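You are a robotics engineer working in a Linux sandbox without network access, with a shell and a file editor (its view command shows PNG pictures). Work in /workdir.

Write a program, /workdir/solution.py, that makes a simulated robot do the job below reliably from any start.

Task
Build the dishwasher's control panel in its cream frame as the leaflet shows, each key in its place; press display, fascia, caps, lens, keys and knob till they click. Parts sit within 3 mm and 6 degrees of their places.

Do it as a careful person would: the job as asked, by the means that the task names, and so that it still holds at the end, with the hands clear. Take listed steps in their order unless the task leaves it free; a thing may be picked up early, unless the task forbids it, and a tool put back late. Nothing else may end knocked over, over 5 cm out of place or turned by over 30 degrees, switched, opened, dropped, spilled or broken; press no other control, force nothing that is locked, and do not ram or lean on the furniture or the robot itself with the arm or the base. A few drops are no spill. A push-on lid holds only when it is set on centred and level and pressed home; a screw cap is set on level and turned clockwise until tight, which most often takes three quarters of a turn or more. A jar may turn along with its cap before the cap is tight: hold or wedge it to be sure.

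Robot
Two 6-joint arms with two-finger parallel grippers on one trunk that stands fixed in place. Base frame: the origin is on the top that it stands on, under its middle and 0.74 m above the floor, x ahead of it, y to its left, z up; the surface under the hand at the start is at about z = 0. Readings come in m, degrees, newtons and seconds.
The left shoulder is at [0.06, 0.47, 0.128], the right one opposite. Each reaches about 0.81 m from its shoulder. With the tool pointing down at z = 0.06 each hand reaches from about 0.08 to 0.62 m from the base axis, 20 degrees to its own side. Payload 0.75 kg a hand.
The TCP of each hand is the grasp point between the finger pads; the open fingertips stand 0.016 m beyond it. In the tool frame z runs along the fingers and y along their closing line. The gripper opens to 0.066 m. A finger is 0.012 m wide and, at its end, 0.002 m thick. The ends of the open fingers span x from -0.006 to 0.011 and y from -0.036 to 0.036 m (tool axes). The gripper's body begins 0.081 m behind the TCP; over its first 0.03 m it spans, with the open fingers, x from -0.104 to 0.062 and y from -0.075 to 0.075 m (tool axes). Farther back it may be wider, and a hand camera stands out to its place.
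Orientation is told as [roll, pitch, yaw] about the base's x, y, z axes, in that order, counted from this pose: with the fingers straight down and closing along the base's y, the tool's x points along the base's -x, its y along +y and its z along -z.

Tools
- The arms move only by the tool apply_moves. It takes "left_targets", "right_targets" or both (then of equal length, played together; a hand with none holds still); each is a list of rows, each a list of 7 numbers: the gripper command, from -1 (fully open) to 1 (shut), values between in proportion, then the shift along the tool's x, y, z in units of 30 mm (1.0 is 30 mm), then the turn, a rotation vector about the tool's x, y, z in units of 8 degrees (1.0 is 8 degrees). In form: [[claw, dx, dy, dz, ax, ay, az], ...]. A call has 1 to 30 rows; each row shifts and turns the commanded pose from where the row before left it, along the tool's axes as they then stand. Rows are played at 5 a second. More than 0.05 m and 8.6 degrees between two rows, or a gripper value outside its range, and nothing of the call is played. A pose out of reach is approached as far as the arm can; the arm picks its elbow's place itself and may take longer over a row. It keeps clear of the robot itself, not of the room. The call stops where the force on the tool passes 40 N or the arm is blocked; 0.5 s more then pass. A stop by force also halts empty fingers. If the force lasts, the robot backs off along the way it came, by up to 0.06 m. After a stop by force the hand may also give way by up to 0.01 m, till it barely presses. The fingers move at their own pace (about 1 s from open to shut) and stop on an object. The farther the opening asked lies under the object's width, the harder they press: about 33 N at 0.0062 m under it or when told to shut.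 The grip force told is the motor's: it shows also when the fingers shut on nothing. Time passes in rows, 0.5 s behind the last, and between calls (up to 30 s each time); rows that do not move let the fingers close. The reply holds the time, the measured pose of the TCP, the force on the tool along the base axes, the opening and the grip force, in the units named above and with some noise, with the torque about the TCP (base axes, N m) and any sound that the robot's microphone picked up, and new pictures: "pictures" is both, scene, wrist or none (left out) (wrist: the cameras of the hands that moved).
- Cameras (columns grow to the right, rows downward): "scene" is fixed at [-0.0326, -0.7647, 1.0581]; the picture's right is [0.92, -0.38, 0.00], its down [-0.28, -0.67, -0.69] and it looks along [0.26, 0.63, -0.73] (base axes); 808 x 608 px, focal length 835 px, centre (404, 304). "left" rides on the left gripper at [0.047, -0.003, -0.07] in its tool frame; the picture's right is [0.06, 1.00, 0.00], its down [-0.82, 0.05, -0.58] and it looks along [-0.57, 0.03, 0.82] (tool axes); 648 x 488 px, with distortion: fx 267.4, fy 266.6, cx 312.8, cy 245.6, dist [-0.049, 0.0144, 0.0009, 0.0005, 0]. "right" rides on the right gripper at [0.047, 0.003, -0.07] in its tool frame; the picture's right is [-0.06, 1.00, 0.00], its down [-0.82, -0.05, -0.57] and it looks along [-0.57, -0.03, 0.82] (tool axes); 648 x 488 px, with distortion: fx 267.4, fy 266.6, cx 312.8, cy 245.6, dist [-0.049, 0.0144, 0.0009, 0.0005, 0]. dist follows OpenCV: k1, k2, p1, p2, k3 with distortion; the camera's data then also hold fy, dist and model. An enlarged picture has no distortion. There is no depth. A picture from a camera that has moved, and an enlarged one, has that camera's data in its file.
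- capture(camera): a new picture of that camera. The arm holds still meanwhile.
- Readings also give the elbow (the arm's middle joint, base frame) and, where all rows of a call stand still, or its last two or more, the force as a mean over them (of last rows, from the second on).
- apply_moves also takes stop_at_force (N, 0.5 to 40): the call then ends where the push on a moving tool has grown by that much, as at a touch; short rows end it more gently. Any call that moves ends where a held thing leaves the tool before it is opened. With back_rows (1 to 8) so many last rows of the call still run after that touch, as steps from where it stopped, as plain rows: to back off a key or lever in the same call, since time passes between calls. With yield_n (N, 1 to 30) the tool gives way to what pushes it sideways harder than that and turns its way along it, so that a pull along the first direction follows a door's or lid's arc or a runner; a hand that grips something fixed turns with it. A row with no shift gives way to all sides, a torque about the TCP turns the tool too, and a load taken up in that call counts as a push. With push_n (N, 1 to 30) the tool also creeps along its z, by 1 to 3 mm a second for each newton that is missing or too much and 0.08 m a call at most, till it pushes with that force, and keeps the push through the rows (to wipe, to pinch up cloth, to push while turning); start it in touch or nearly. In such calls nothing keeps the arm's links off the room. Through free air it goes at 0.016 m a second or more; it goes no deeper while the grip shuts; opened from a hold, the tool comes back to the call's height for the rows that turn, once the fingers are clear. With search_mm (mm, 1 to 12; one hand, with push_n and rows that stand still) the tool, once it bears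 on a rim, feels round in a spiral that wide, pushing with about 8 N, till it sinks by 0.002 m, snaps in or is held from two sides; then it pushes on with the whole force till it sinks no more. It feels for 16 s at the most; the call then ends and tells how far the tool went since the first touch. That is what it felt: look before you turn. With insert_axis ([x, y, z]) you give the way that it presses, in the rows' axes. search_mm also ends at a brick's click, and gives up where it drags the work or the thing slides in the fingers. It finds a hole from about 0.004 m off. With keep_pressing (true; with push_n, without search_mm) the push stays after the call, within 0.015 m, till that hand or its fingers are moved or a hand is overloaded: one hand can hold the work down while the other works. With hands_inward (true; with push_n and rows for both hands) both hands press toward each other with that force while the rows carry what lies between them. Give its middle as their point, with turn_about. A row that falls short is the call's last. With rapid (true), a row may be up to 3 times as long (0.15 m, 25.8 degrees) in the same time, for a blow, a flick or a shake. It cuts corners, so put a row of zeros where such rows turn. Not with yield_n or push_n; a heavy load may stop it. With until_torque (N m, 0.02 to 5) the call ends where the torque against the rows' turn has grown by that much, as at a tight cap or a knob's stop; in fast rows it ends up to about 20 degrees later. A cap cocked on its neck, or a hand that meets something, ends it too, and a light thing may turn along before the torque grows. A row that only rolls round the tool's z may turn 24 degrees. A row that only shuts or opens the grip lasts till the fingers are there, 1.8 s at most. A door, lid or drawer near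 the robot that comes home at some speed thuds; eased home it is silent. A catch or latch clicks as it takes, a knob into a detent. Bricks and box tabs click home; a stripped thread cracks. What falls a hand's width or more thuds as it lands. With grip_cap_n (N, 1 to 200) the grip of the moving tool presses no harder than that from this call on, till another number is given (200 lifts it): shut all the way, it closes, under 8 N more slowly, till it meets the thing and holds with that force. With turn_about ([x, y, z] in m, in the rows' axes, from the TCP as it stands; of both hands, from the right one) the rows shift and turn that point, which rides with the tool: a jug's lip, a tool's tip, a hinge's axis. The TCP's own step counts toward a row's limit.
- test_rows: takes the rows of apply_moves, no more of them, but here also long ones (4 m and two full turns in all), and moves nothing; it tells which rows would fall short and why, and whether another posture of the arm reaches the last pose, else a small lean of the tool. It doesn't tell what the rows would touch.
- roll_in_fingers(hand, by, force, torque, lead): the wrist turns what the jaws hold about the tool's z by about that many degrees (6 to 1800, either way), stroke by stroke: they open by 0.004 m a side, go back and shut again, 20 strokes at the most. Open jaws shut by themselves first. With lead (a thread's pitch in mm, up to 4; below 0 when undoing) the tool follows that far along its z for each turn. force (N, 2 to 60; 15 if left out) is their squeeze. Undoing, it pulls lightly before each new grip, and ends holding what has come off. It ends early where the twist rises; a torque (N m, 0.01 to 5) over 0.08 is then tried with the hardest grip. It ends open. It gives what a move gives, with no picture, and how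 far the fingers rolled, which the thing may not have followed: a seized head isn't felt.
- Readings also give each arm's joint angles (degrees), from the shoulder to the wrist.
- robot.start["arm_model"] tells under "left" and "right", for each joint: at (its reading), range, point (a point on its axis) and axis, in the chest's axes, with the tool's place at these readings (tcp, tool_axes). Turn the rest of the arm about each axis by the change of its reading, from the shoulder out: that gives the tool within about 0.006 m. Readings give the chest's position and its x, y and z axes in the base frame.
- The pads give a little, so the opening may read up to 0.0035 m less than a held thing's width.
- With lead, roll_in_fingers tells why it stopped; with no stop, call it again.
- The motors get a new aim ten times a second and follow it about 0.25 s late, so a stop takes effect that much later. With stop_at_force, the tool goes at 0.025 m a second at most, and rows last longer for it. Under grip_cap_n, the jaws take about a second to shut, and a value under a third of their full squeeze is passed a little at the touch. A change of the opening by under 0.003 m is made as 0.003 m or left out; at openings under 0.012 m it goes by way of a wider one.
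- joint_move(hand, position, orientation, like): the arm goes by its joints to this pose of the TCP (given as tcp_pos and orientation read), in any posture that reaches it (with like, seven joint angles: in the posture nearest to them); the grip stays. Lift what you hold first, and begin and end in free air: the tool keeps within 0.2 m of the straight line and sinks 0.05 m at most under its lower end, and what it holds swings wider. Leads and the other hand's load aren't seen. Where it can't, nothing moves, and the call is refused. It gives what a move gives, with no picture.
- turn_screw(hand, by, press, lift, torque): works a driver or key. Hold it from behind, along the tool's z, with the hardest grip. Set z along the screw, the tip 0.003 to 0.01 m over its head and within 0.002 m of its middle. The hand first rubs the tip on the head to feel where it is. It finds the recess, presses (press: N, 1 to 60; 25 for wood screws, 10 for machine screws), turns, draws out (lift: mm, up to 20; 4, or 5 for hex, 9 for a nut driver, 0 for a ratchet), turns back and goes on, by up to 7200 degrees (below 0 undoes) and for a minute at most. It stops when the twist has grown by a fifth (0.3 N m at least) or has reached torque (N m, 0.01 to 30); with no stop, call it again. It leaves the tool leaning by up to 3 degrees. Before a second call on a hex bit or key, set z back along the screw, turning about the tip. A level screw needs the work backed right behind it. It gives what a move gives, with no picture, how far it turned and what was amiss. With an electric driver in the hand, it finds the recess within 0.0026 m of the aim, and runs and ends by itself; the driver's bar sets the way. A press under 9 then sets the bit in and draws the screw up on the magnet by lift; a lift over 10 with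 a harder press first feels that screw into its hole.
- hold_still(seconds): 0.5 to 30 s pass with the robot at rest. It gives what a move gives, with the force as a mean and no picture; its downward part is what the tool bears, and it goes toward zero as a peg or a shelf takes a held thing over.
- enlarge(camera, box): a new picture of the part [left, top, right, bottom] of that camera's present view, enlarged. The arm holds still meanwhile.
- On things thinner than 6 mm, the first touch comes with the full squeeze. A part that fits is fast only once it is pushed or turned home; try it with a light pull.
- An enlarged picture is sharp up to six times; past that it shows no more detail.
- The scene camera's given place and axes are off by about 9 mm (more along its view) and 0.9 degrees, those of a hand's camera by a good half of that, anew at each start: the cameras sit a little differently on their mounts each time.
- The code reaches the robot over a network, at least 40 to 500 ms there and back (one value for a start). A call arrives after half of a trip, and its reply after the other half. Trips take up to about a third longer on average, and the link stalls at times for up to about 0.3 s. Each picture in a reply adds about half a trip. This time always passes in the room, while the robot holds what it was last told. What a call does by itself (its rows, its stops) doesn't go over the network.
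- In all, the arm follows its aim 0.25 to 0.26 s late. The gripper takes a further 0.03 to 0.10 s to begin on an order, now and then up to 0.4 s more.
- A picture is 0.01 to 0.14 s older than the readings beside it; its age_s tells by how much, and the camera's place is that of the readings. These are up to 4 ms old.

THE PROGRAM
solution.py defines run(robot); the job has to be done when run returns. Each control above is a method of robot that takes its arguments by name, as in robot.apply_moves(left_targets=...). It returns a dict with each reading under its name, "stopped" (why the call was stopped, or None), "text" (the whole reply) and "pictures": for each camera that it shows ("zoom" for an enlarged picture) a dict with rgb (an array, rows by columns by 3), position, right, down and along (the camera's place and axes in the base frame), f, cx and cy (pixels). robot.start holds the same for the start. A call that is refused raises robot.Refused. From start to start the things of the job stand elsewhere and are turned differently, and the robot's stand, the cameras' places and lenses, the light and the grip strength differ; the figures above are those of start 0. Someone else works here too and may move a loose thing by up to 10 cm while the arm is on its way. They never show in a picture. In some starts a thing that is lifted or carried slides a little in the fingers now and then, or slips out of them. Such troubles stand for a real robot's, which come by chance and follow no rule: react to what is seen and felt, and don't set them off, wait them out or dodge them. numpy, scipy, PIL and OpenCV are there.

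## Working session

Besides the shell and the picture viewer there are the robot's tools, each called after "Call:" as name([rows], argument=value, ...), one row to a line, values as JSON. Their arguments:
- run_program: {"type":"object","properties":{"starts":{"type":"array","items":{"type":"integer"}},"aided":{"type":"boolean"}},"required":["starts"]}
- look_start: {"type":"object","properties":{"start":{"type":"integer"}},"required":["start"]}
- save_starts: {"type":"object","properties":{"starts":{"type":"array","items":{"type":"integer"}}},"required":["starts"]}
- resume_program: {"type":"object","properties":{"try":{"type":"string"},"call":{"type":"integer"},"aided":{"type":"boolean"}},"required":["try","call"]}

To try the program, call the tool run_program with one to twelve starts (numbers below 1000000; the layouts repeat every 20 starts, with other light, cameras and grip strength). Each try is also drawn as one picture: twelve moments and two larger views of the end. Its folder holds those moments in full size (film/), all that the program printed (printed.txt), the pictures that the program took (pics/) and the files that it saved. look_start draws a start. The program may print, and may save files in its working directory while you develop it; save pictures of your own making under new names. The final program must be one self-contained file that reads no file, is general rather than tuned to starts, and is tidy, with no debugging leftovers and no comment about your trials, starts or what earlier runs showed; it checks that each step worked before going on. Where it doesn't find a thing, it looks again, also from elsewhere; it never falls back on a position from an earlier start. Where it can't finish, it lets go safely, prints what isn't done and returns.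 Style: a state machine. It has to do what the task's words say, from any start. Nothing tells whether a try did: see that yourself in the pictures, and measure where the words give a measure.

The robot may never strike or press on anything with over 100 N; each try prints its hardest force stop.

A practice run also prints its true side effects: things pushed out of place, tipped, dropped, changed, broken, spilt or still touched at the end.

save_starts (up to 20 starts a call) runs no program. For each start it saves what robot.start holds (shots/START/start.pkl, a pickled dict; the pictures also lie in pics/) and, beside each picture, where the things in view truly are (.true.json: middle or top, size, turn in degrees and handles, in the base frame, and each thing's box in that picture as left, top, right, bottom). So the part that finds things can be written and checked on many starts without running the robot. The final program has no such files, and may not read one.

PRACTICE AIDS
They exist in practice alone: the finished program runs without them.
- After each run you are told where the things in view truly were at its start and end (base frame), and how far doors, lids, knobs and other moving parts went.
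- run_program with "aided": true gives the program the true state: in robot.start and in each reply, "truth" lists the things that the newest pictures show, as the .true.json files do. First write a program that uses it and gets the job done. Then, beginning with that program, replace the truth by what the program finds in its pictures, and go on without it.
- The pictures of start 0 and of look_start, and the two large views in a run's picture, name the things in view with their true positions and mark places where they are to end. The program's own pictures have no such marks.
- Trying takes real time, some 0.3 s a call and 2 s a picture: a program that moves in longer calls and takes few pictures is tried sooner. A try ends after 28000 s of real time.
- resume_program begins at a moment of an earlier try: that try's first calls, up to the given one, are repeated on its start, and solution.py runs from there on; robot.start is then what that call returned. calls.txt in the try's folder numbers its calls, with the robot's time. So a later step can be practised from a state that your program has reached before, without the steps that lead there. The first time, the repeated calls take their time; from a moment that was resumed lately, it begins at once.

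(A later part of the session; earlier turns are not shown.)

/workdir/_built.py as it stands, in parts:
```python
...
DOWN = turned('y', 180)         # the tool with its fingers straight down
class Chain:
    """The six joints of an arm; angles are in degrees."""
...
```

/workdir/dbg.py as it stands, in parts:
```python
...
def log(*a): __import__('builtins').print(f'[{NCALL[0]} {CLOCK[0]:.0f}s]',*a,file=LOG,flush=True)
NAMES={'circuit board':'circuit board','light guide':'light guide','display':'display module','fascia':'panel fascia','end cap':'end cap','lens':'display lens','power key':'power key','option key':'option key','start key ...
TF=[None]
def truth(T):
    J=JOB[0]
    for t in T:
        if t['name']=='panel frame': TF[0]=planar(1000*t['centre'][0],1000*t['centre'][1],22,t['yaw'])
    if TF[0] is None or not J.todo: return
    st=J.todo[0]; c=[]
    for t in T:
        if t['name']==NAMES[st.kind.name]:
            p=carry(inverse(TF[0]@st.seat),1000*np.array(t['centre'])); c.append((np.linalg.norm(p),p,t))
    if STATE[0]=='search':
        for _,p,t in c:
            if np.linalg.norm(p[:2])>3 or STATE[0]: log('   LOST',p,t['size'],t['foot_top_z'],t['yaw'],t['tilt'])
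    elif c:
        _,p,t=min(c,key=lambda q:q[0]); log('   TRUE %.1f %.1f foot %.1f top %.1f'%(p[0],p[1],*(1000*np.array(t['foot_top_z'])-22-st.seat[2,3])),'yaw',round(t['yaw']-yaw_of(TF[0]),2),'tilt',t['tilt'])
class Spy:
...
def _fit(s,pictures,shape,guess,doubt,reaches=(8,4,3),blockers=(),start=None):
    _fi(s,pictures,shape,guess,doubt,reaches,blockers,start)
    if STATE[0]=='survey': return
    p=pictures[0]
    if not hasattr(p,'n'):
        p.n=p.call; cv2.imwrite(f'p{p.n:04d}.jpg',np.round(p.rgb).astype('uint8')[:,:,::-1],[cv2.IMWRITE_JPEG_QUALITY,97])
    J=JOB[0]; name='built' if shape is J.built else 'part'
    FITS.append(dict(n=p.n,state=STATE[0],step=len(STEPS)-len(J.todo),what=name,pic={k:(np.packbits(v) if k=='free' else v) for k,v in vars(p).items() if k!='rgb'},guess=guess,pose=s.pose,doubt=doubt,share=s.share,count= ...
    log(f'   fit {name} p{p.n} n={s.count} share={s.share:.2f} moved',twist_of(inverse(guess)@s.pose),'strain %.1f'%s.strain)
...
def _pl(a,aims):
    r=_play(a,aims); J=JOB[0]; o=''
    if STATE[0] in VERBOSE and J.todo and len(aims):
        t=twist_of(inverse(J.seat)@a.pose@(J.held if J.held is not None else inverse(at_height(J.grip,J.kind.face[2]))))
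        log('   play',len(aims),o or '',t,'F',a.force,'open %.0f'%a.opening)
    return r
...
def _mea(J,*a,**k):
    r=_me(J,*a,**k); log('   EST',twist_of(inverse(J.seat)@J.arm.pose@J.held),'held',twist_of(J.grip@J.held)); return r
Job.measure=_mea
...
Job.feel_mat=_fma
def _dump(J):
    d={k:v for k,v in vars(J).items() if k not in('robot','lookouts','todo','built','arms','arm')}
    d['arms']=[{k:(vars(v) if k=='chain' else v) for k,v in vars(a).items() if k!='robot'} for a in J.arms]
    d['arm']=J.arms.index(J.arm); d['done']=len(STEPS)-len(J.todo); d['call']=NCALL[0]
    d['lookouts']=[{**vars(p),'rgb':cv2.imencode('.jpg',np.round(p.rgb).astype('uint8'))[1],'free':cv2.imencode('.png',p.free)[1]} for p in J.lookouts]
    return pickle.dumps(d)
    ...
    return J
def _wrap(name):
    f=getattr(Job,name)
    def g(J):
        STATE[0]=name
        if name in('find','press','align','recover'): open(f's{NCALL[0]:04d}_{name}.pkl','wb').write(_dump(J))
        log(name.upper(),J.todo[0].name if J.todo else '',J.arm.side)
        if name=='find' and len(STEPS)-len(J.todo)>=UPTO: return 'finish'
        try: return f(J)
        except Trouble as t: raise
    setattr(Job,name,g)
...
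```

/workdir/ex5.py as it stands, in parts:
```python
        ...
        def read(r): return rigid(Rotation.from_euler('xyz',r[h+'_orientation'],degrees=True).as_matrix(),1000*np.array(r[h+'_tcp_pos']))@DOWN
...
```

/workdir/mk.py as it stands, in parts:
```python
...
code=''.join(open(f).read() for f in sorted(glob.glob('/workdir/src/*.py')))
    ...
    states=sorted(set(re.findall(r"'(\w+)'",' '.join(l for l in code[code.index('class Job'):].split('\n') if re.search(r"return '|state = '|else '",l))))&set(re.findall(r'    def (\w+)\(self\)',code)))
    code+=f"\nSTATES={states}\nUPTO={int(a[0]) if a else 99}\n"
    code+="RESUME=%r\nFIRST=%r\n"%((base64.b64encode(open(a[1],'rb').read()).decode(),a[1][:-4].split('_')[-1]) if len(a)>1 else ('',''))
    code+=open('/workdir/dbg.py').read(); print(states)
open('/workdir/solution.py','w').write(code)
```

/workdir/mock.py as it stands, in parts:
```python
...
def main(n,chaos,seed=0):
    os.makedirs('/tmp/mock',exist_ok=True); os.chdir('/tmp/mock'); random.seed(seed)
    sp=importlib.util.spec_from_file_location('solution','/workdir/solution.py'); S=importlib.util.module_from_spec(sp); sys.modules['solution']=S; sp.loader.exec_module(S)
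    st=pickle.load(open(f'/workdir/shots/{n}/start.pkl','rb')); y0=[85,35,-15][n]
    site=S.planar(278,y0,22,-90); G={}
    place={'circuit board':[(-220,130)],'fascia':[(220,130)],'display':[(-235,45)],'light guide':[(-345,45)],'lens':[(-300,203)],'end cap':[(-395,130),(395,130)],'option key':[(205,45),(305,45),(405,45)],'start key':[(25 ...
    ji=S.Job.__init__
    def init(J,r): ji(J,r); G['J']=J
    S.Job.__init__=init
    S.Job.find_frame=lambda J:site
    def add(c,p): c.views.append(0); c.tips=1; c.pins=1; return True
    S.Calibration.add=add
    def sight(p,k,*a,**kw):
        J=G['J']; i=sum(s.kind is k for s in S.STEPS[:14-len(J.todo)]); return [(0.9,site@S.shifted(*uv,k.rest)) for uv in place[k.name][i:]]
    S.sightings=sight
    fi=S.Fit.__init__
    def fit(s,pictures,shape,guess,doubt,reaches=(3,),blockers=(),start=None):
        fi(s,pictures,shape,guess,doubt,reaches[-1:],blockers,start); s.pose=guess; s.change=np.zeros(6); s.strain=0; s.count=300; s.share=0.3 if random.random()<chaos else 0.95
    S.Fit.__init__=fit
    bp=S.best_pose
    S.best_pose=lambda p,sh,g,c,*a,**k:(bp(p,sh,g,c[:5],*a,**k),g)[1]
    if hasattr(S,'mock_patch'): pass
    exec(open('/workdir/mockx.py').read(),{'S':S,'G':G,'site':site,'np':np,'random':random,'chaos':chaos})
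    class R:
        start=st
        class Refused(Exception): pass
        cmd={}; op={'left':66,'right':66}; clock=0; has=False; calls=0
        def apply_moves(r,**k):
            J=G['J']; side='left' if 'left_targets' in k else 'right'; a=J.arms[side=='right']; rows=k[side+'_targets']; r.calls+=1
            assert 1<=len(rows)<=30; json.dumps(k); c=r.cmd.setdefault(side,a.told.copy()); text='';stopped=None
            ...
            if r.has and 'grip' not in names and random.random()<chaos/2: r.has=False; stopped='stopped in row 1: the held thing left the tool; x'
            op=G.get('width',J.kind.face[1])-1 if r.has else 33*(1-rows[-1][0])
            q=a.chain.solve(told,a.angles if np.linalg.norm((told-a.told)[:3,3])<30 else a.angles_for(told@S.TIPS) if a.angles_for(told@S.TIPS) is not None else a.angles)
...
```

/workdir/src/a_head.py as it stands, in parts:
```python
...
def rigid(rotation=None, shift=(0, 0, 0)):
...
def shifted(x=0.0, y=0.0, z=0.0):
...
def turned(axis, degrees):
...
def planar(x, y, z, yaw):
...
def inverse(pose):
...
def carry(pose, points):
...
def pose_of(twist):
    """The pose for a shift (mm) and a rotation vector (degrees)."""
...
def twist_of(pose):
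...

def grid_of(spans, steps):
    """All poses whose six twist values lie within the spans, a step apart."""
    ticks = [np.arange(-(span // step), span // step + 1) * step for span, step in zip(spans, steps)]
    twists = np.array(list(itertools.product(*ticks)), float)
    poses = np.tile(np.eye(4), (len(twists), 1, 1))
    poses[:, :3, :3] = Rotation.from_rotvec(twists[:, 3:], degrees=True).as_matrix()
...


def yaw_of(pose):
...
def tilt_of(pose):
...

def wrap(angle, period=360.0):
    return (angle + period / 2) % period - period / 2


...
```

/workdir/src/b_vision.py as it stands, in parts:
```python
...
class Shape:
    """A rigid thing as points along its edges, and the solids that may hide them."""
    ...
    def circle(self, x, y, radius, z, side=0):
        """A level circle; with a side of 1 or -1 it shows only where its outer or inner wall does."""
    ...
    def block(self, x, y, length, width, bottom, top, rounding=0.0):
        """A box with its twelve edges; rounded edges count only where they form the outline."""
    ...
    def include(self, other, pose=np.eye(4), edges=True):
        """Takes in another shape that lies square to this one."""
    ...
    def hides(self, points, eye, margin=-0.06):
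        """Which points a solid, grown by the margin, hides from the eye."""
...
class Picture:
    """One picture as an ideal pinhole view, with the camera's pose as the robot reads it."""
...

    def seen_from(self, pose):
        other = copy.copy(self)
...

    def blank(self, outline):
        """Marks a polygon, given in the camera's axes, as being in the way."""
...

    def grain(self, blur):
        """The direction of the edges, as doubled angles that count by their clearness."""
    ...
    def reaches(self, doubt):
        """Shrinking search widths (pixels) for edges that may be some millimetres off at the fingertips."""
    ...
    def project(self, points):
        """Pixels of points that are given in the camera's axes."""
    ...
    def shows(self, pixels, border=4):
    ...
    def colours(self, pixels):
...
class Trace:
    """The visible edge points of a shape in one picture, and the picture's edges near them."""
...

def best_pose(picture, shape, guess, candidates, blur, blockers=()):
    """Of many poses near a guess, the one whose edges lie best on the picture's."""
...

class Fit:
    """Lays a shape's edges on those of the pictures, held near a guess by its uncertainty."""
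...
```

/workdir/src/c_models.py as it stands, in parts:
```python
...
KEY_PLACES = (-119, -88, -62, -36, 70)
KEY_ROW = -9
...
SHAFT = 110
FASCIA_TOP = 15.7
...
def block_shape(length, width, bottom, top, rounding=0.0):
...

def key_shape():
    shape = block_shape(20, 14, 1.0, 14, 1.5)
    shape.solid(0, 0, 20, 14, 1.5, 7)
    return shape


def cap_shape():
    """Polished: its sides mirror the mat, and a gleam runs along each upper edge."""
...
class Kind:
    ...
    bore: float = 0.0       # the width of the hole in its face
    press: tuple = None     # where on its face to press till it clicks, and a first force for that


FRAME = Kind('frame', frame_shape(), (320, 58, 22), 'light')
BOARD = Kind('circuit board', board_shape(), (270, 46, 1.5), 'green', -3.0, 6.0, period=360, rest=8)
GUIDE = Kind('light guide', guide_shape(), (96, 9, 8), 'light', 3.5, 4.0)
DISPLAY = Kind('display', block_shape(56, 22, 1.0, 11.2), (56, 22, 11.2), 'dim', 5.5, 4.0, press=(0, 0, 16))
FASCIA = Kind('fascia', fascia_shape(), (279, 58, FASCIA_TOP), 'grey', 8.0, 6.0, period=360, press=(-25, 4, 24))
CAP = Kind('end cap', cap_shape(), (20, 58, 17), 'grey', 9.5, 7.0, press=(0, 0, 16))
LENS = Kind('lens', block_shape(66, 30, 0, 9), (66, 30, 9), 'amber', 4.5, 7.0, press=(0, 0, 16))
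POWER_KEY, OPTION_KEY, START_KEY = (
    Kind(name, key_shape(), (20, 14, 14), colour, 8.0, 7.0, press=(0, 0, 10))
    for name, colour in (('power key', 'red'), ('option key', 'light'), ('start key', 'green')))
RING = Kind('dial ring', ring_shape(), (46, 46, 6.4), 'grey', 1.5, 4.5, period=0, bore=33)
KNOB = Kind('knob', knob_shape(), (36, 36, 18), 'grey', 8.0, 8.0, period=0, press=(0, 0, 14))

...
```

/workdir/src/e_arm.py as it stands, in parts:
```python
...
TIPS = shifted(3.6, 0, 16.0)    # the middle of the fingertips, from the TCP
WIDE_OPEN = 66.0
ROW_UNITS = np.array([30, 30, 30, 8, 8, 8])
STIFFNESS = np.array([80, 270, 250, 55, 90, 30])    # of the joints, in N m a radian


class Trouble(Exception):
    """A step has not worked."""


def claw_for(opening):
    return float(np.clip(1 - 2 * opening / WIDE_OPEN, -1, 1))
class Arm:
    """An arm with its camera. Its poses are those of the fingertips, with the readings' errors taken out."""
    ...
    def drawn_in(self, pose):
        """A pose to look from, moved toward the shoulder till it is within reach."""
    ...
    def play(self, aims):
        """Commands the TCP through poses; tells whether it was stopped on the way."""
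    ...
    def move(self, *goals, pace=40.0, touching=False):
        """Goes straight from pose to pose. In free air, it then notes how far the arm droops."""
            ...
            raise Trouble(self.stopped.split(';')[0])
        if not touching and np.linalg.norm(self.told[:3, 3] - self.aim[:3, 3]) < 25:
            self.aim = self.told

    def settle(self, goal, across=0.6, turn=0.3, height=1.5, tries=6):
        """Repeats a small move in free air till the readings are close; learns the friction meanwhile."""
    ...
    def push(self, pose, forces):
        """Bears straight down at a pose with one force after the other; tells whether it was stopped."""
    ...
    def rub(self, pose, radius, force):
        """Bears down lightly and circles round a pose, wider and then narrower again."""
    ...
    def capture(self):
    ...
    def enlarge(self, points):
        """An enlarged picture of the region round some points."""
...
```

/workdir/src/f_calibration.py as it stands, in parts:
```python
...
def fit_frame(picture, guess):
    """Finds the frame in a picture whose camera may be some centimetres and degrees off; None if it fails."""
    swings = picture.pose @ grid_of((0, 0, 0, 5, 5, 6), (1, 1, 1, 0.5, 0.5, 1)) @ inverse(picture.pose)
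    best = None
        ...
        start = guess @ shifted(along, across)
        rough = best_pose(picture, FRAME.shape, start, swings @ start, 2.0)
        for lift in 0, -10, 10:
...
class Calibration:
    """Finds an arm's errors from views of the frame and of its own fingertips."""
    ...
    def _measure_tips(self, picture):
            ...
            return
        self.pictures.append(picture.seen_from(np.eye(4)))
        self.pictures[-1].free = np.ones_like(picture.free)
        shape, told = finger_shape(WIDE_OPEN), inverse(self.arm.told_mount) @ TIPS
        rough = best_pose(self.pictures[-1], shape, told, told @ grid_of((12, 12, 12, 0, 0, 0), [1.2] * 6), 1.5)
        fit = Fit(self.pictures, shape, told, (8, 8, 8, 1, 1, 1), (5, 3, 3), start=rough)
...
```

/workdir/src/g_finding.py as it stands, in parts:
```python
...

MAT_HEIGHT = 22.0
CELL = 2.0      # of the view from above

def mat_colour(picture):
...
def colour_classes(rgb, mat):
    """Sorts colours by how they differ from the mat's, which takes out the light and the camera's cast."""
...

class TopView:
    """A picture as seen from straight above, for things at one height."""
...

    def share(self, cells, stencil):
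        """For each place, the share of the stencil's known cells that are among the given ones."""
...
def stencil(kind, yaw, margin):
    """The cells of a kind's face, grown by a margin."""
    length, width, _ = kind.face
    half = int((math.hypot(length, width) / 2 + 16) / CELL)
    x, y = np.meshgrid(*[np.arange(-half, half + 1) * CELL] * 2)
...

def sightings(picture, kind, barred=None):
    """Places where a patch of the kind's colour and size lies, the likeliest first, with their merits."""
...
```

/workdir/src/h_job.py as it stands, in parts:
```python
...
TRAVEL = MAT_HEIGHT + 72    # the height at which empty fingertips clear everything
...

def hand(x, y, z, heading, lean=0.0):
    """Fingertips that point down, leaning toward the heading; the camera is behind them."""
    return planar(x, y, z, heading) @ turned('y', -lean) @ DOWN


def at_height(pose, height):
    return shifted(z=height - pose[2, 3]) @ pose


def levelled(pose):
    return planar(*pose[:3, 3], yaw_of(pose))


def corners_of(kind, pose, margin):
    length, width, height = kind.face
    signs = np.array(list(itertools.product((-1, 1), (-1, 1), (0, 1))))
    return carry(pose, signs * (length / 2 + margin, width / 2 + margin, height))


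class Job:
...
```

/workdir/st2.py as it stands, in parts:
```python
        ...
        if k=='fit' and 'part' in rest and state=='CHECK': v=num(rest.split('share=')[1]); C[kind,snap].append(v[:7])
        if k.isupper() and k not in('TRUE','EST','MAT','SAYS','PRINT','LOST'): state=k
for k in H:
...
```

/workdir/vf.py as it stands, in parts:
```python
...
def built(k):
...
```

```bash
cd /workdir && cp -r src bak/src_017 && python3 - <<'E'
def edit(p,*pairs):
    s=open(p).read()
    for a,b in pairs:
        if isinstance(a,tuple): i=s.index(a[0]); j=s.index(a[1],i) if a[1] else len(s); s=s[:i]+b+s[j:]
        else: assert a in s,(p,a); s=s.replace(a,b)
    open(p,'w').write(s)
edit('src/a_head.py',
("def wrap(", '''def at_height(pose, height):
    return shifted(z=height - pose[2, 3]) @ pose


def levelled(pose):
    return planar(*pose[:3, 3], yaw_of(pose))


def apart(first, second):
    """How far two poses are from each other, seen from above."""
    return float(np.linalg.norm((first - second)[:2, 3]))


def wrap('''),
("def grid_of(spans, steps):\n    \"\"\"All poses whose six twist values lie within the spans, a step apart.\"\"\"\n    ticks = [np.arange(-(span // step), span // step + 1) * step for span, step in zip(spans, steps)]\n    twists = np.array(list(itertools.product(*ticks)), float)\n",
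'''def ticks(span, step):
    return np.arange(-(span // step), span // step + 1) * step


def grid_of(spans, step):
    """All poses whose first twist values lie within the spans, a step apart; the middle one is nil."""
    axes = [ticks(span, size) for span, size in zip(spans, np.broadcast_to(step, len(spans)))]
    twists = np.stack(np.meshgrid(*axes, *[0] * (6 - len(spans)), indexing='ij'), -1).reshape(-1, 6)
'''))
edit('src/b_vision.py',
(("    def seen_from(self","    def blank("),'''    def duplicate(self):
        other = copy.copy(self)
        other.free = self.free.copy()
        return other

'''),
(("def best_pose(","class Fit:"),'''def edge_merits(picture, grain, shape, poses):
    """How well a shape's edges lie on the picture's, for many poses that look much like the middle one."""
    trace = Trace(picture, shape, poses[len(poses) // 2], 1)
    if not len(trace.points):
        return np.zeros(len(poses))
    step = max(1, round(len(trace.points) / (60 if len(poses) > 10000 else 200)))
    points, (nx, ny) = trace.points[::step].astype(np.float32), trace.normals[::step].T
    merits = []
    for views in np.array_split((inverse(picture.pose) @ poses).astype(np.float32), len(poses) // 2000 + 1):
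        ahead = points @ views[:, :3, :3].transpose(0, 2, 1) + views[:, None, :3, 3]
        met = cv2.remap(grain, picture.project(ahead).astype(np.float32), None, cv2.INTER_NEAREST)
        merits.append(met[..., 0] @ (nx * nx - ny * ny) + met[..., 1] @ (2 * nx * ny))
    return np.concatenate(merits) / max(len(points), 30)


def likely_poses(pictures, shape, groups, blur=0.004):
    """The best pose out of each group of poses, the likeliest first; the blur is an angle."""
    grains = [picture.grain(blur * picture.focal) for picture in pictures]
    found = []
    for poses in groups:
        merits = sum(edge_merits(picture, grain, shape, poses) for picture, grain in zip(pictures, grains))
        found.append((merits.max(), poses[merits.argmax()].copy()))
    return [pose for _, pose in sorted(found, key=lambda pair: -pair[0])]


'''))
s=open('src/b_vision.py').read().rstrip('\n')+'''


def best_fit(picture, shape, groups, doubt, blockers=()):
    """The best of the fits that begin at the likeliest poses."""
    starts = likely_poses([picture], shape, groups)[:3]
    fits = [Fit([picture], shape, start, doubt, picture.reaches(2), blockers) for start in starts]
    return max(fits, key=lambda fit: fit.share)
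'''
open('src/b_vision.py','w').write(s)
edit('src/c_models.py',
(("def key_shape","def cap_shape"),'''def key_shape():
    shape = block_shape(20, 14, 5, 14, 1.8)
    shape.block(0, 0, 20, 14, 1, 7, 0.01)
    return shape


'''),
("till it clicks, and a first force for that\n",'''till it clicks, and a first force for that

    def corners(self, pose, margin=0.0):
        length, width, height = self.face
        signs = np.array(list(itertools.product((-1, 1), (-1, 1), (0, 1))))
        return carry(pose, signs * (length / 2 + margin, width / 2 + margin, height))

    def depths(self, x, y):
        """How far inside its face points lie."""
        length, width, _ = self.face
        if self.period:
            return np.minimum(length / 2 - np.abs(x), width / 2 - np.abs(y))
        radius = np.hypot(x, y)
        return np.minimum(width / 2 - radius, radius - self.bore / 2 if self.bore else np.inf)
'''))
edit('src/e_arm.py',
('''    """A step has not worked."""
''','''    """Something has not worked; the remedy is the state to go on with."""

    def __init__(self, reason, remedy='recover'):
        super().__init__(reason)
        self.remedy = remedy
'''),
('''def claw_for(opening):''','''def hand(x, y, z, heading, lean=0.0):
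    """Fingertips that point down, leaning toward the heading; the camera is behind them."""
    return planar(x, y, z, heading) @ turned('y', -lean) @ DOWN


def claw_for(opening):'''),
('''        if not touching and np.linalg.norm(self.told[:3, 3] - self.aim[:3, 3]) < 25:
            self.aim = self.told
''','''        if touching:
            return
        if np.linalg.norm((self.told - self.aim)[:3, 3]) > 22:
            self.play([self.told])
            raise Trouble('something is in the way of the hand')
        self.aim = self.told

    def travel(self, goal):
        """Takes the empty hand to a pose by a way that clears everything."""
        low = [pose for pose in (self.pose, goal) if pose[2, 3] < TRAVEL - 3]
        self.move(*[self.drawn_in(at_height(pose, TRAVEL)) for pose in low], goal)

    def look_from(self, pose):
        self.claw = -1.0
        self.travel(self.drawn_in(pose))
        return self.capture()

    def park(self):
        x, y, _ = self.shoulder
        self.travel(hand(x + 240, y, 200, 0))
'''),
("WIDE_OPEN = 66.0\n","WIDE_OPEN = 66.0\nMAT_HEIGHT = 22.0\nTRAVEL = MAT_HEIGHT + 72        # the height at which empty fingertips clear everything\n"))
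edit('src/f_calibration.py',
("(1, 1, 1, 0.5, 0.5, 1))","(1, 1, 1, 0.5, 0.5, 1))"),
("rough = best_pose(picture, FRAME.shape, start, swings @ start, 2.0)","rough, = likely_poses([picture], FRAME.shape, [swings @ start], 0.0075)"),
('''        self.pictures.append(picture.seen_from(np.eye(4)))
        self.pictures[-1].free = np.ones_like(picture.free)
''','''        picture = picture.duplicate()
        picture.pose, picture.free[:] = np.eye(4), 1
        self.pictures.append(picture)
'''),
("rough = best_pose(self.pictures[-1], shape, told, told @ grid_of((12, 12, 12, 0, 0, 0), [1.2] * 6), 1.5)","rough, = likely_poses([picture], shape, [told @ grid_of((12, 12, 12), 1.2)], 0.0056)"))
edit('src/g_finding.py',
("MAT_HEIGHT = 22.0\n",""),
(("class TopView:","    def share("),'''def colours_at(picture, points):
    """The colour classes at a grid of points, and which of these the picture shows."""
    ahead = carry(inverse(picture.pose), points)
    pixels = picture.project(ahead)
    shown = picture.shows(pixels, 8) & (ahead[..., 2] > 20)
    return colour_classes(picture.colours(pixels), mat_colour(picture)), shown


def flat_grid(half_length, half_width, step, z=0.0):
    return np.stack(np.meshgrid(ticks(half_length, step), ticks(half_width, step), z), -1)[:, :, 0]


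def colour_shares(picture, kind, pose):
    """How much of a part's face has its colour, and how much of a band around it."""
    length, width, height = kind.face
    points = flat_grid(length / 2 + 8, width / 2 + 8, 1.0, height)
    classes, shown = colours_at(picture, carry(pose, points))
    depths = kind.depths(points[..., 0], points[..., 1])
    zones = shown & (depths > 1), shown & (depths < -3) & (depths > -8)
    return [(classes[kind.colour] & zone).sum() / max(zone.sum(), 1) for zone in zones]


class TopView:
    """A picture as seen from straight above, for things at one height."""

    def __init__(self, picture, height):
        self.points = flat_grid(420, 420, CELL, height) + (*picture.pose[:2, 3], 0)
        self.classes, self.known = colours_at(picture, self.points)
        blue = cv2.erode((self.classes['blue'] & self.known).astype(np.uint8), np.ones((3, 3)))
        self.on_mat = np.zeros_like(blue)
        if blue.any():
            cv2.fillConvexPoly(self.on_mat, cv2.convexHull(cv2.findNonZero(blue)), 1)

'''),
(("    length, width, _ = kind.face\n    half =","def sightings"),'''    half = math.hypot(*kind.face[:2]) / 2 + 16
    points = carry(turned('z', -yaw), flat_grid(half, half, CELL))
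    return np.clip((kind.depths(points[..., 0], points[..., 1]) + margin) / CELL + 0.5, 0, 1).astype(np.float32)


'''))
E
cat > src/h_bench.py <<'E'


# ---------------------------------------------------------------- the work place

FRAME_DOUBT = np.diag(np.square([2, 2, 1.5, 0.5, 0.5, 0.5]))


class Bench:
    """What is known of the frame, of what is built in it, and of the mat around it."""

    def __init__(self, site):
        self.site = site            # where the frame was first seen, with y away from the robot
        self.frame = site           # its pose, as last seen by the working arm
        self.doubt = FRAME_DOUBT
        self.built = Shape().include(FRAME.shape)
        self.lookouts = []          # pictures of the mat, the newest last
        self.ruled_out = []         # kinds, with the places where they turned out not to be

    def side_of(self, arm):
        """-1 or 1: at which end of the frame an arm stands."""
        return np.sign(carry(inverse(self.site), arm.shoulder)[0])

    # ---- the panel

    def see_frame(self, picture, blockers=()):
        """Sees anew where the frame is; tells whether the picture shows that."""
        doubt = self.doubt + np.diag(np.square([0.5, 0.5, 0.5, 0.15, 0.15, 0.15]))
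        fit = Fit([picture], self.built, self.frame, doubt, picture.reaches(2.5), blockers)
        if fit.share < 0.65 and fit.count > 100:
            groups = [self.frame @ turned('z', yaw) @ grid_of((24, 24), 1) for yaw in ticks(5, 0.5)]
            fit = best_fit(picture, self.built, groups, FRAME_DOUBT, blockers)
        seen = fit.share > 0.65 and fit.count > 100
        if seen:
            self.frame, self.doubt = fit.pose, fit.covariance
        return seen

    def in_frame(self, points):
        return (np.abs(carry(inverse(self.frame), points)[..., :2]) < (178, 36)).all(-1)

    def has_room(self, points):
        """Whether things can come down to some points without meeting the panel or the mat."""
        points = carry(inverse(self.frame), points)
        return points[:, 2].min() > -1 and not self.built.hides(points, np.array([0, 0, 1e5]), 0.7).any()

    def top_along(self, kind, start, goal):
        """The height of the highest thing that a part may meet between two places."""
        tops = np.vstack([self.built.rows[:, :3]] + [(x, y, top) for x, y, _, _, top in self.built.drums])
        tops = carry(self.frame, tops)
        height = MAT_HEIGHT + 20
        for share in np.linspace(0, 1, 40):
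            local = carry(inverse(rigid(goal[:3, :3], (start + share * (goal - start))[:3, 3])), tops)
            near = (np.abs(local[:, :2]) < np.array(kind.face[:2]) / 2 + (20, 25)).all(1)
            height = tops[near, 2].max(initial=height)
        return height

    # ---- the mat

    def spot(self, kind, seat):
        """Where the lookouts show a part of a kind, the nearest to its seat; None if nowhere."""
        seen = [(merit, pose) for picture in self.lookouts for merit, pose in sightings(picture, kind, self.in_frame)
                if not any(other is kind and apart(pose, place) < 14 for other, place in self.ruled_out)]
        best = max([merit for merit, _ in seen], default=0)
        good = [pose for merit, pose in seen if merit > max(best - 0.12, 0.55)]
        return min(good, key=lambda pose: apart(pose, seat), default=None)

    def forget(self, kind, pose):
        """Paints a part that has been taken away out of the lookouts."""
        corners = kind.corners(pose, 5)
        corners = np.vstack([corners, corners + (0, 0, 40 * (kind is BOARD))])
        for picture in self.lookouts:
            ahead = carry(inverse(picture.pose), corners)
            if ahead[:, 2].min() > 20:
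                outline = cv2.convexHull(picture.project(ahead).astype(np.int32))
                cv2.fillConvexPoly(picture.rgb, outline, mat_colour(picture).tolist())

    def free_places(self, kind, wanted):
        """Places where the mat is bare enough for a part and the fingers, the nearest to a wanted one first."""
        places = wanted @ grid_of((240, 120), 15)
        patch = flat_grid(kind.face[0] / 2 + 10, kind.face[1] / 2 + 18, 4).reshape(-1, 3)
        points = np.array([carry(place, patch) for place in places])
        bare = np.zeros(points.shape[:2], bool)
        for picture in self.lookouts:
            classes, shown = colours_at(picture, points)
            bare[shown] = classes['blue'][shown]
        return sorted(places[bare.mean(1) > 0.98], key=lambda place: apart(place, wanted))

    # ---- a part that has gone astray

    def hunt(self, pictures, kind, around):
        """Finds a part that lies anyhow near a place, on the mat or the panel; None if it is not there."""
        pictures = [picture.duplicate() for picture in pictures]
        for picture in pictures:
            for pixel in Trace(picture, self.built, self.frame, 1).pixels:
                cv2.circle(picture.free, np.round(pixel).astype(int).tolist(), round(picture.focal / 250), 0, -1)
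        length, _, height = kind.face
        step = min(12, 340 / length)
        yaws = ticks(min(89, 15 * step), step) if kind.period else [0]
        rise = (self.top_along(kind, around, around) - MAT_HEIGHT) / 2
        middles = shifted(*around[:2, 3], MAT_HEIGHT + rise + height / 2) @ grid_of((60, 60, rise + 2), (2, 2, 4))
        for tilts in [np.eye(4)], [turned(axis, angle) for axis in 'xy' for angle in (-24, 24)]:
            groups = (middles @ (turned('z', yaw_of(around) + yaw) @ tilt @ shifted(z=-height / 2))
                      for yaw in yaws for tilt in tilts)
            fits = [Fit(pictures, kind.shape, start, (3, 3, 4, 10, 10, 5), pictures[0].reaches(2))
                    for start in likely_poses(pictures, kind.shape, groups, 0.005)[:10]]
            best = max(fits, key=lambda fit: fit.share * min(fit.count / 60, 1))
            if best.share > 0.75 and colour_shares(pictures[0], kind, best.pose)[0] > 0.3:
                return best.pose
        return None
E
rm src/h_job.py; cat > src/i_job.py <<'E'


# ---------------------------------------------------------------- the job


@dataclass(frozen=True, eq=False)
class Step:
    name: str
    kind: Kind
    seat: np.ndarray    # in the frame's axes


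FACE = 16.5 + FASCIA_TOP    # the height of the panel's face
STEPS = [Step('circuit board', BOARD, shifted(0, 0, 8)),
         Step('light guide', GUIDE, shifted(-75, 13, 9.5)),
         Step('display', DISPLAY, shifted(18, 2, 9.5)),
         Step('fascia', FASCIA, shifted(0, 0, FACE - FASCIA_TOP)),
         Step('left end cap', CAP, shifted(-150, 0, 15)),
         Step('right end cap', CAP, shifted(150, 0, 15)),
         Step('lens', LENS, shifted(18, 2, 25)),
         Step('On/Off key', POWER_KEY, shifted(KEY_PLACES[0], KEY_ROW, 25)),
         Step('Half key', OPTION_KEY, shifted(KEY_PLACES[1], KEY_ROW, 25)),
         Step('Dry key', OPTION_KEY, shifted(KEY_PLACES[2], KEY_ROW, 25)),
         Step('Delay key', OPTION_KEY, shifted(KEY_PLACES[3], KEY_ROW, 25)),
         Step('Start key', START_KEY, shifted(KEY_PLACES[4], KEY_ROW, 25)),
         Step('dial ring', RING, shifted(SHAFT, 0, FACE)),
         Step('knob', KNOB, shifted(SHAFT, 0, 39))]
PATIENCE = 6    # how often one step may go wrong
LANE = 64       # parts pass along the frame this far from its middle


@dataclass(frozen=True, eq=False)
class Grip:
    """A way to hold a part, in the part's axes."""
    spot: tuple         # the middle between the fingertips
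    width: float        # of the part there
    room: float         # beside each finger before they shut
    turn: np.ndarray    # of the hand

    @property
    def pose(self):
        return shifted(*self.spot) @ shifted(z=5 * abs(self.turn[2, 0])) @ self.turn

    def fingers(self):
        """Points in the space that the fingers need."""
        points = [(x, side * (self.width / 2 + y), -z) for x in (-5, 5) for side in (-1, 1) for z in (0, 5, 10, 20)
                  for y in np.linspace(1, self.room + 1.2 + 0.47 * z, 6)]
        return carry(self.pose, points)


def holds_for(kind):
    """Where to hold a part, its width there and the room for the fingers; the best first."""
    length, width, _ = kind.face
    aside = min(length / 5, 12) if kind.period else 0
    holds = [((0, 0, kind.tips), width, 8), ((0, 0, kind.tips), width, 4)]
    if kind is BOARD:
        return holds + [((6, 2, 2.3), 27.1, 5)]     # by the display's socket
    return holds + [((x, 0, kind.tips + rise), width, room)
                    for rise, room in ((0, 3), (2.5, 4), (2.5, 2)) for x in (aside, -aside, 0)]


class Job:
    """The state machine: each state is a method that returns the name of the next."""

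    def __init__(self, robot):
        self.start = robot.start
        self.arms = [Arm(robot, 'left'), Arm(robot, 'right')]
        self.arm = self.arms[0]     # the one at work; the other is parked
        self.bench = None
        self.todo = list(STEPS)
        self.troubles = 0           # in the present step
        self.fumbles = 0            # grips that have failed in it
        self.lying = None           # the part's pose, where it was last known to be
        self.astray = False         # whether it may lie other than flat on the mat
        self.eye = None             # from where it was seen there
        self.grip = None
        self.relay = False          # whether it must be set down on its way
        self.held = None            # its pose in the fingers
        self.held_doubt = None

    def run(self):
        state = 'survey'
        while state != 'end':
            try:
                state = getattr(self, state)()
            except Trouble as trouble:
                print(f'{self.todo[0].name if self.todo else "parking"}: {trouble}')
                self.troubles += 1
                if state == 'finish':
                    state = 'end'
                elif self.troubles > PATIENCE or not self.todo:
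                    state = 'finish'
                else:
                    state = 'survey' if state == 'survey' else trouble.remedy
        print('Not done: ' + ', '.join(step.name for step in self.todo) if self.todo else 'The panel is built.')

    @property
    def kind(self):
        return self.todo[0].kind

    @property
    def seat(self):
        return self.bench.frame @ self.todo[0].seat

    def use(self, arm):
        if arm is not self.arm:
            self.arm.park()
            self.arm = arm
            if self.bench:
                self.bench.doubt = FRAME_DOUBT
        return arm

    # ---- the survey

    def survey(self):
        """Finds the frame, calibrates both arms on it and looks over the mat."""
        self.bench = Bench(self.find_frame())
        for arm in sorted(self.arms, key=lambda arm: arm is self.arm):
            arm.park()
        pins = sum(self.calibrate(arm) for arm in self.arms[::-1])
        self.bench.frame = self.bench.site @ turned('z', 0 if pins >= 0 else 180)
        self.troubles = 0
        return 'find'

    def first_looks(self):
        if not self.troubles:
            yield from (arm.placed(self.start['pictures'][arm.side]) for arm in self.arms)
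        for arm in self.arms:
            arm.park()
        for x, y in (280, 100), (280, -100), (400, 100), (400, -100), (200, 250), (200, -250):
            yield self.use(self.arms[y < 0]).look_from(hand(x, y, 220 - 10 * self.troubles, 0))

    def find_frame(self):
        for picture in self.first_looks():
            for _, guess in sightings(picture, FRAME)[:2]:
                fit = fit_frame(picture, guess)
                if fit and fit.count > 400:
                    return planar(*fit.pose[:2, 3], MAT_HEIGHT, wrap(yaw_of(fit.pose) + 90, 180) - 90)
        raise Trouble('the frame is nowhere to be seen')

    def calibrate(self, arm):
        site, side = self.bench.site, self.bench.side_of(arm)
        calibration, inward = Calibration(self.use(arm), site), 90 + 90 * side
        overviews = [(60, 20, 140, 90, -8), (20, 40, 170, 90, -8), (100, 50, 150, 90, -12)]
        details = [(150, 10, 60, 90, -10), (90, 0, 90, inward, 0), (10, 0, 70, inward, 10),
                   (60, 0, 100, 90 - 80 * side, -10), (30, 20, 55, 90, 0), (110, 20, 120, 90, 0),
                   (80, 0, 70, inward, 5)]
        for views, enough in (overviews, 1), (details, 6):
            for along, *view in views:
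                if len(calibration.views) < enough:
                    calibration.add(arm.look_from(site @ hand(side * along, *view)))
        if len(calibration.views) < 4 or calibration.tips is None:
            raise Trouble(f'the {arm.side} camera cannot make out the frame and the fingers')
        self.look_round(arm)
        return calibration.pins

    def look_round(self, arm):
        bench, heading = self.bench, 90 + 20 * ((self.troubles + 1) % 3 - 1)
        for along, across in (60, 20), (60, 150), (280, 150), (280, 20):
            view = bench.site @ hand(bench.side_of(arm) * along, across, 180, heading)
            bench.lookouts.append(self.use(arm).look_from(view))

    # ---- finding the part

    def find(self):
        place = self.bench.spot(self.kind, self.seat)
        if place is None:
            remedy = 'search' if self.lying is None or self.troubles % 2 else 'look_near'
            raise Trouble('the part is not in sight', remedy)
        self.lying, self.astray = self.facing_like_seat(place), False
        return 'approach'

    def search(self):
        """Looks over the whole mat anew."""
        self.bench.lookouts, self.bench.ruled_out = [], []
        for arm in sorted(self.arms, key=lambda arm: arm is not self.arm):
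            self.look_round(arm)
        return 'find'

    def look_near(self):
        """Looks from two sides at the place where the part was last known to be."""
        bench, kind = self.bench, self.kind
        arm = self.use(min(self.arms, key=lambda arm: np.linalg.norm(arm.shoulder - self.lying[:3, 3])))
        around = at_height(levelled(self.lying), MAT_HEIGHT)
        pictures = []
        for heading in 90 + 90 * bench.side_of(arm), 90 - 15 * bench.side_of(arm) * (self.troubles % 3):
            above = planar(*around[:3, 3], yaw_of(bench.site) + heading) @ hand(-20, 0, 150, 0)
            bench.lookouts.append(arm.look_from(above))
            pictures.append(arm.enlarge(kind.corners(shifted(z=15) @ around, 55)))
        bench.see_frame(bench.lookouts[-1])
        pose = bench.hunt(pictures, kind, around)
        if pose is None:
            return 'find'
        self.lying, self.astray = pose, True
        return 'approach'

    def facing_like_seat(self, pose):
        turn = wrap(yaw_of(pose) - yaw_of(self.seat), 180) if self.kind.period else 0
        return planar(*pose[:3, 3], yaw_of(self.seat) + turn)

    # ---- picking it up

    def stances(self, *places):
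        """Arms, with turns of the hand in the part's axes, that can hold it at all places; the most natural first."""
        spare = (180,) if self.kind.period else (180, 45, -45, 90, -90)
        for swing, lean in itertools.product((0,) + spare, (0, 10, 20, -15)):
            for arm in sorted(self.arms, key=lambda arm: np.linalg.norm(arm.shoulder - places[0][:3, 3])):
                inward = 180 * (carry(inverse(self.bench.frame), arm.shoulder)[0] > 0)
                turn = hand(0, 0, 0, inward + swing, lean)
                if all(arm.reaches(shifted(z=lift) @ place @ turn) for place in places for lift in (5, 55)):
                    yield arm, turn

    def choose_grip(self):
        """Picks an arm and a grip, if possible for the whole way; after a fumble, another grip."""
        holds = holds_for(self.kind)
        holds = holds[self.fumbles % len(holds):] + holds
        for self.relay, goal in (False, self.seat), (True, self.middle_place()):
            for (arm, turn), hold in itertools.product(self.stances(self.lying, goal), holds):
                self.grip = Grip(*hold, turn)
                if self.bench.has_room(carry(self.lying, self.grip.fingers())):
                    return arm
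        raise Trouble('the fingers cannot get at the part', 'look_near')

    def in_lane(self, along):
        return rigid(self.seat[:3, :3], carry(self.bench.site, (along, LANE, 0)))

    def middle_place(self):
        middle = np.mean([arm.shoulder for arm in self.arms], axis=0)
        return self.in_lane(carry(inverse(self.bench.site), middle)[0])

    def over_part(self, height):
        """The pose for the grip, raised till the fingertips are that far over the part."""
        return self.lying @ shifted(z=self.kind.face[2] - self.kind.tips + height) @ self.grip.pose

    def approach(self):
        """Goes over the part and sees exactly how it lies."""
        arm, kind, bench = self.use(self.choose_grip()), self.kind, self.bench
        arm.claw = claw_for(self.grip.width + 2 * self.grip.room)
        arm.travel(self.over_part(24))
        picture = arm.enlarge(kind.corners(self.lying, 15))
        step = 170 / kind.face[0]
        yaws = ticks(90 if kind.face[0] < 30 and not self.astray else 14, step) if kind.period else [0]
        yaws = np.r_[yaws, yaws + 180] if kind.period == 360 else yaws
        groups = [self.lying @ turned('z', yaw) @ grid_of((9, 9), 0.8) for yaw in yaws]
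        doubt = (2, 2, 2, 3, 3, 3) if self.astray else (3, 3, 1.5, 0.4, 0.4, 3)
        fit = best_fit(picture, kind.shape, groups, doubt, [(bench.built, bench.frame)] * self.astray)
        inside, around = colour_shares(picture, kind, fit.pose)
        if fit.share < 0.68 or inside < 0.3 or (around > 0.4 and not self.astray):
            bench.ruled_out.append((kind, self.lying))
            raise Trouble('the part is not where it was seen', 'look_near')
        askew = abs(wrap(yaw_of(inverse(self.lying) @ fit.pose))) > 25
        self.lying = fit.pose if self.astray else levelled(fit.pose)
        self.eye = picture.pose[:3, 3]
        return 'approach' if askew else 'grasp'

    def grasp(self):
        arm, kind, grip = self.arm, self.kind, self.grip
        self.fumbles += 1
        arm.settle(self.over_part(6), min(grip.room / 3, 2), 1.0, 3.0)
        if kind.face[0] < 100 and not self.astray:
            self.feel_mat()
        goal = self.lying @ grip.pose
        arm.move(goal, pace=8)
        arm.settle(goal, across=1.8, turn=1.0, height=0.8, tries=4)
        if (arm.pose - goal)[2, 3] > 3.5:
            raise Trouble('something is in the way of the fingers')
        arm.grip(0)
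        if not self.holds():
            raise Trouble('the fingers did not get hold of it')
        self.fumbles -= 1
        twist = twist_of(grip.pose @ inverse(arm.pose) @ self.lying)
        self.held = inverse(grip.pose) @ pose_of(twist * (1, 0, 1, 1, 1, 0))
        self.held_doubt = np.diag(np.square([0.8, 0.3, 0.6, 0.6, 0.5, 0.5])) * (4 if self.astray else 1)
        self.bench.forget(kind, self.lying)
        return 'set_down' if self.relay else 'bring'

    def feel_mat(self):
        """Touches the mat on both sides of the part, which tells its height better than the camera does."""
        arm, touch = self.arm, self.lying @ shifted(z=-self.grip.spot[2]) @ self.grip.pose
        arm.move(shifted(z=-3.5) @ touch, pace=6, touching=True)
        rise = (arm.pose - touch)[2, 3]
        if rise > 4.5:
            raise Trouble('something is in the way of the fingers')
        ray = self.eye - carry(self.lying, (0, 0, self.kind.face[2]))
        self.lying = shifted(*ray * min(rise, 3) / ray[2]) @ self.lying

    def holds(self):
        return -4.5 < self.arm.opening - self.grip.width < 2.5

    def check_hold(self):
        if not self.holds():
            raise Trouble('it slipped out of the fingers')

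    # ---- carrying it

    def carry_to(self, place):
        start = levelled(self.arm.pose @ self.held)
        height = max(self.bench.top_along(self.kind, start, place) + 16 - min(self.grip.spot[2], 0), start[2, 3])
        self.arm.move(*[at_height(pose, height) @ inverse(self.held) for pose in (start, place)], pace=25)
        self.check_hold()

    def let_go(self):
        arm = self.arm
        self.lying = arm.pose @ self.held
        arm.grip(self.grip.width + 5)
        self.held = None
        arm.move(shifted(z=self.kind.face[2] - self.kind.tips + 12) @ arm.pose, pace=12)

    def set_down(self):
        """Puts the part on a free place of the mat, from where a hand can take it to its seat."""
        arm, pose = self.arm, inverse(self.held)
        places = (place for place in self.bench.free_places(self.kind, self.middle_place())
                  if arm.reaches(place @ pose, 30) and any(self.stances(place, self.seat)))
        place = next(places, None)
        if place is None:
            place = at_height(levelled(self.lying), MAT_HEIGHT)
        self.carry_to(place)
        arm.move(shifted(z=-2.5) @ place @ pose, pace=8, touching=True)
        self.let_go()
        self.lying, self.astray = at_height(levelled(self.lying), MAT_HEIGHT), False
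        return 'approach'

    def bring(self):
        """Carries the part alongside the frame, looks at both, and only then takes it over its seat."""
        along, side = carry(inverse(self.bench.site), self.seat[:3, 3])[0], self.bench.side_of(self.arm)
        halts = [self.in_lane(along + side * back) for back in range(0, 120, 10)]
        self.carry_to(next((halt for halt in halts if self.arm.reaches(shifted(z=50) @ halt @ inverse(self.held))),
                           halts[-1]))
        if not self.measure():
            raise Trouble('the frame cannot be made out')
        self.carry_to(self.seat)
        return 'align'

    def measure(self):
        """Sees anew how the part sits in the fingers, and the frame; tells whether that was seen too."""
        arm, kind = self.arm, self.kind
        wide = arm.capture()
        guess = arm.pose @ self.held
        close = wide if kind.face[0] > 90 else arm.enlarge(kind.corners(guess, 12))
        part = Fit([close], kind.shape, guess, self.held_doubt, close.reaches(1.5))
        if part.share < 0.85 or part.strain > 4:
            pitches = ticks(15, min(3, 150 / kind.face[0]))
            groups = [guess @ turned('y', pitch) @ grid_of((12, 0, 6), 0.6) for pitch in pitches]
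            slid = best_fit(close, kind.shape, groups, (2.5, 0.6, 3, 1, 3, 0.7))
            part = slid if slid.share > part.share + (0.1 if part.strain < 4 else -0.05) else part
        if part.share < 0.6:
            raise Trouble('the part cannot be made out in the fingers')
        self.held = inverse(arm.pose) @ part.pose
        self.held_doubt = part.covariance + np.diag(np.square([0.3, 0.1, 0.2, 0.2, 0.2, 0.2]))
        return self.bench.see_frame(wide, [(kind.shape, part.pose)])

    # ---- fitting it

    def over_seat(self, height):
        return self.seat @ shifted(z=height) @ inverse(self.held)

    def align(self):
        arm, kind = self.arm, self.kind
        self.measure()
        arm.move(self.over_seat(kind.entry + 4), pace=10)
        self.measure()
        arm.settle(self.over_seat(kind.entry + 2.5), 0.6, math.degrees(0.8 / kind.face[0]) + 0.03, 1.2, tries=8)
        self.check_hold()
        return 'insert'

    def insert(self):
        """Lowers the part; where it stands on a rim, rubs it round till it sinks."""
        arm, kind = self.arm, self.kind
        lowest = max(kind.entry - kind.tips, 1.3) if kind.press else 0
        for radius in 0, 2.5, 4.5:
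            if radius:
                arm.rub(self.over_seat(kind.entry - 1), radius, 5)
            if not arm.clicked:
                arm.move(self.over_seat(0), pace=3, touching=True)
            self.check_hold()
            if arm.clicked or (inverse(self.seat) @ arm.pose @ self.held)[2, 3] < (kind.entry + lowest) / 2:
                self.let_go()
                return 'check'
        raise Trouble('it did not go in')

    def check(self):
        """Looks whether the part sits in its place."""
        arm, kind, bench = self.arm, self.kind, self.bench
        if arm.clicked:
            return 'advance'
        arm.claw = -1.0
        arm.move(self.seat @ shifted(z=kind.face[2] + 30) @ self.grip.turn)
        picture = arm.capture()
        bench.see_frame(picture, [(kind.shape, self.seat)])
        fit = Fit([picture], kind.shape, self.seat, (0.8, 0.8, 3, 1, 1.5, 0.7), picture.reaches(3),
                  [(bench.built, bench.frame)])
        along, across, height, *angles = fit.change
        placed = math.hypot(along, across) < 2.5 and -3 < height < (5.5 if kind.press else 2.5)
        if fit.share < 0.65 or not placed or np.abs(angles).max() > 4:
            raise Trouble('it does not sit in its place', 'look_near')
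        return 'press' if kind.press else 'advance'

    def press(self):
        """Presses on the part with shut fingers, harder and harder, till it clicks."""
        arm, kind = self.arm, self.kind
        along, across, first = kind.press
        spot = self.seat @ shifted(along, across, kind.face[2]) @ self.grip.turn
        arm.claw = 1.0
        arm.move(shifted(z=12) @ spot)
        arm.settle(shifted(z=7) @ spot, across=1.8, turn=2, height=3)
        arm.move(spot, pace=5, touching=True)
        borne = 0
        for force in range(first, 54, 6):
            if arm.push(spot, list(np.linspace(borne, force, 5)[1:]) + [force]) or arm.clicked:
                break
            borne = force
        arm.move(spot, shifted(z=20) @ spot, pace=20)
        if not arm.clicked:
            self.lying, self.astray = self.seat, True
            raise Trouble('it did not click', 'check' if self.troubles % 2 == 0 else 'approach')
        return 'advance'

    def advance(self):
        step = self.todo.pop(0)
        self.bench.built.include(step.kind.shape, step.seat)
        self.troubles = self.fumbles = 0
        self.lying, self.arm.clicked = None, False
        return 'find' if self.todo else 'finish'

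    # ---- when things go wrong

    def recover(self):
        arm = self.arm
        if self.held is not None and arm.clicked:
            self.let_go()
        if arm.clicked:
            return 'advance'
        if self.held is not None and self.holds():
            return 'set_down' if self.relay or self.troubles % 2 == 0 else 'bring'
        dropped, self.held = self.held, None
        arm.grip(arm.opening + 5)
        if dropped is not None:
            self.lying = arm.pose @ dropped
            if apart(self.lying, self.seat) < 25:
                arm.travel(at_height(arm.pose, TRAVEL))
                return 'check'
        return 'find' if self.lying is None else 'look_near'

    def finish(self):
        if self.held is not None and self.holds():
            self.set_down()
        elif self.todo:
            self.arm.grip(self.arm.opening + 5)
        self.arm.park()
        return 'end'


def run(robot):
    Job(robot).run()
E
python3 - <<'E'
import re
p='/workdir/dbg.py'; s=open(p).read()
s=s.replace("shape is J.built","shape is J.bench.built").replace("frame=J.frame,","frame=J.bench.frame,").replace("inverse(at_height(J.grip,J.kind.face[2]))","inverse(shifted(z=J.kind.face[2])@J.grip.turn)").replace("twist_of(J.grip@J.held)","twist_of(J.grip.pose@J.held)")
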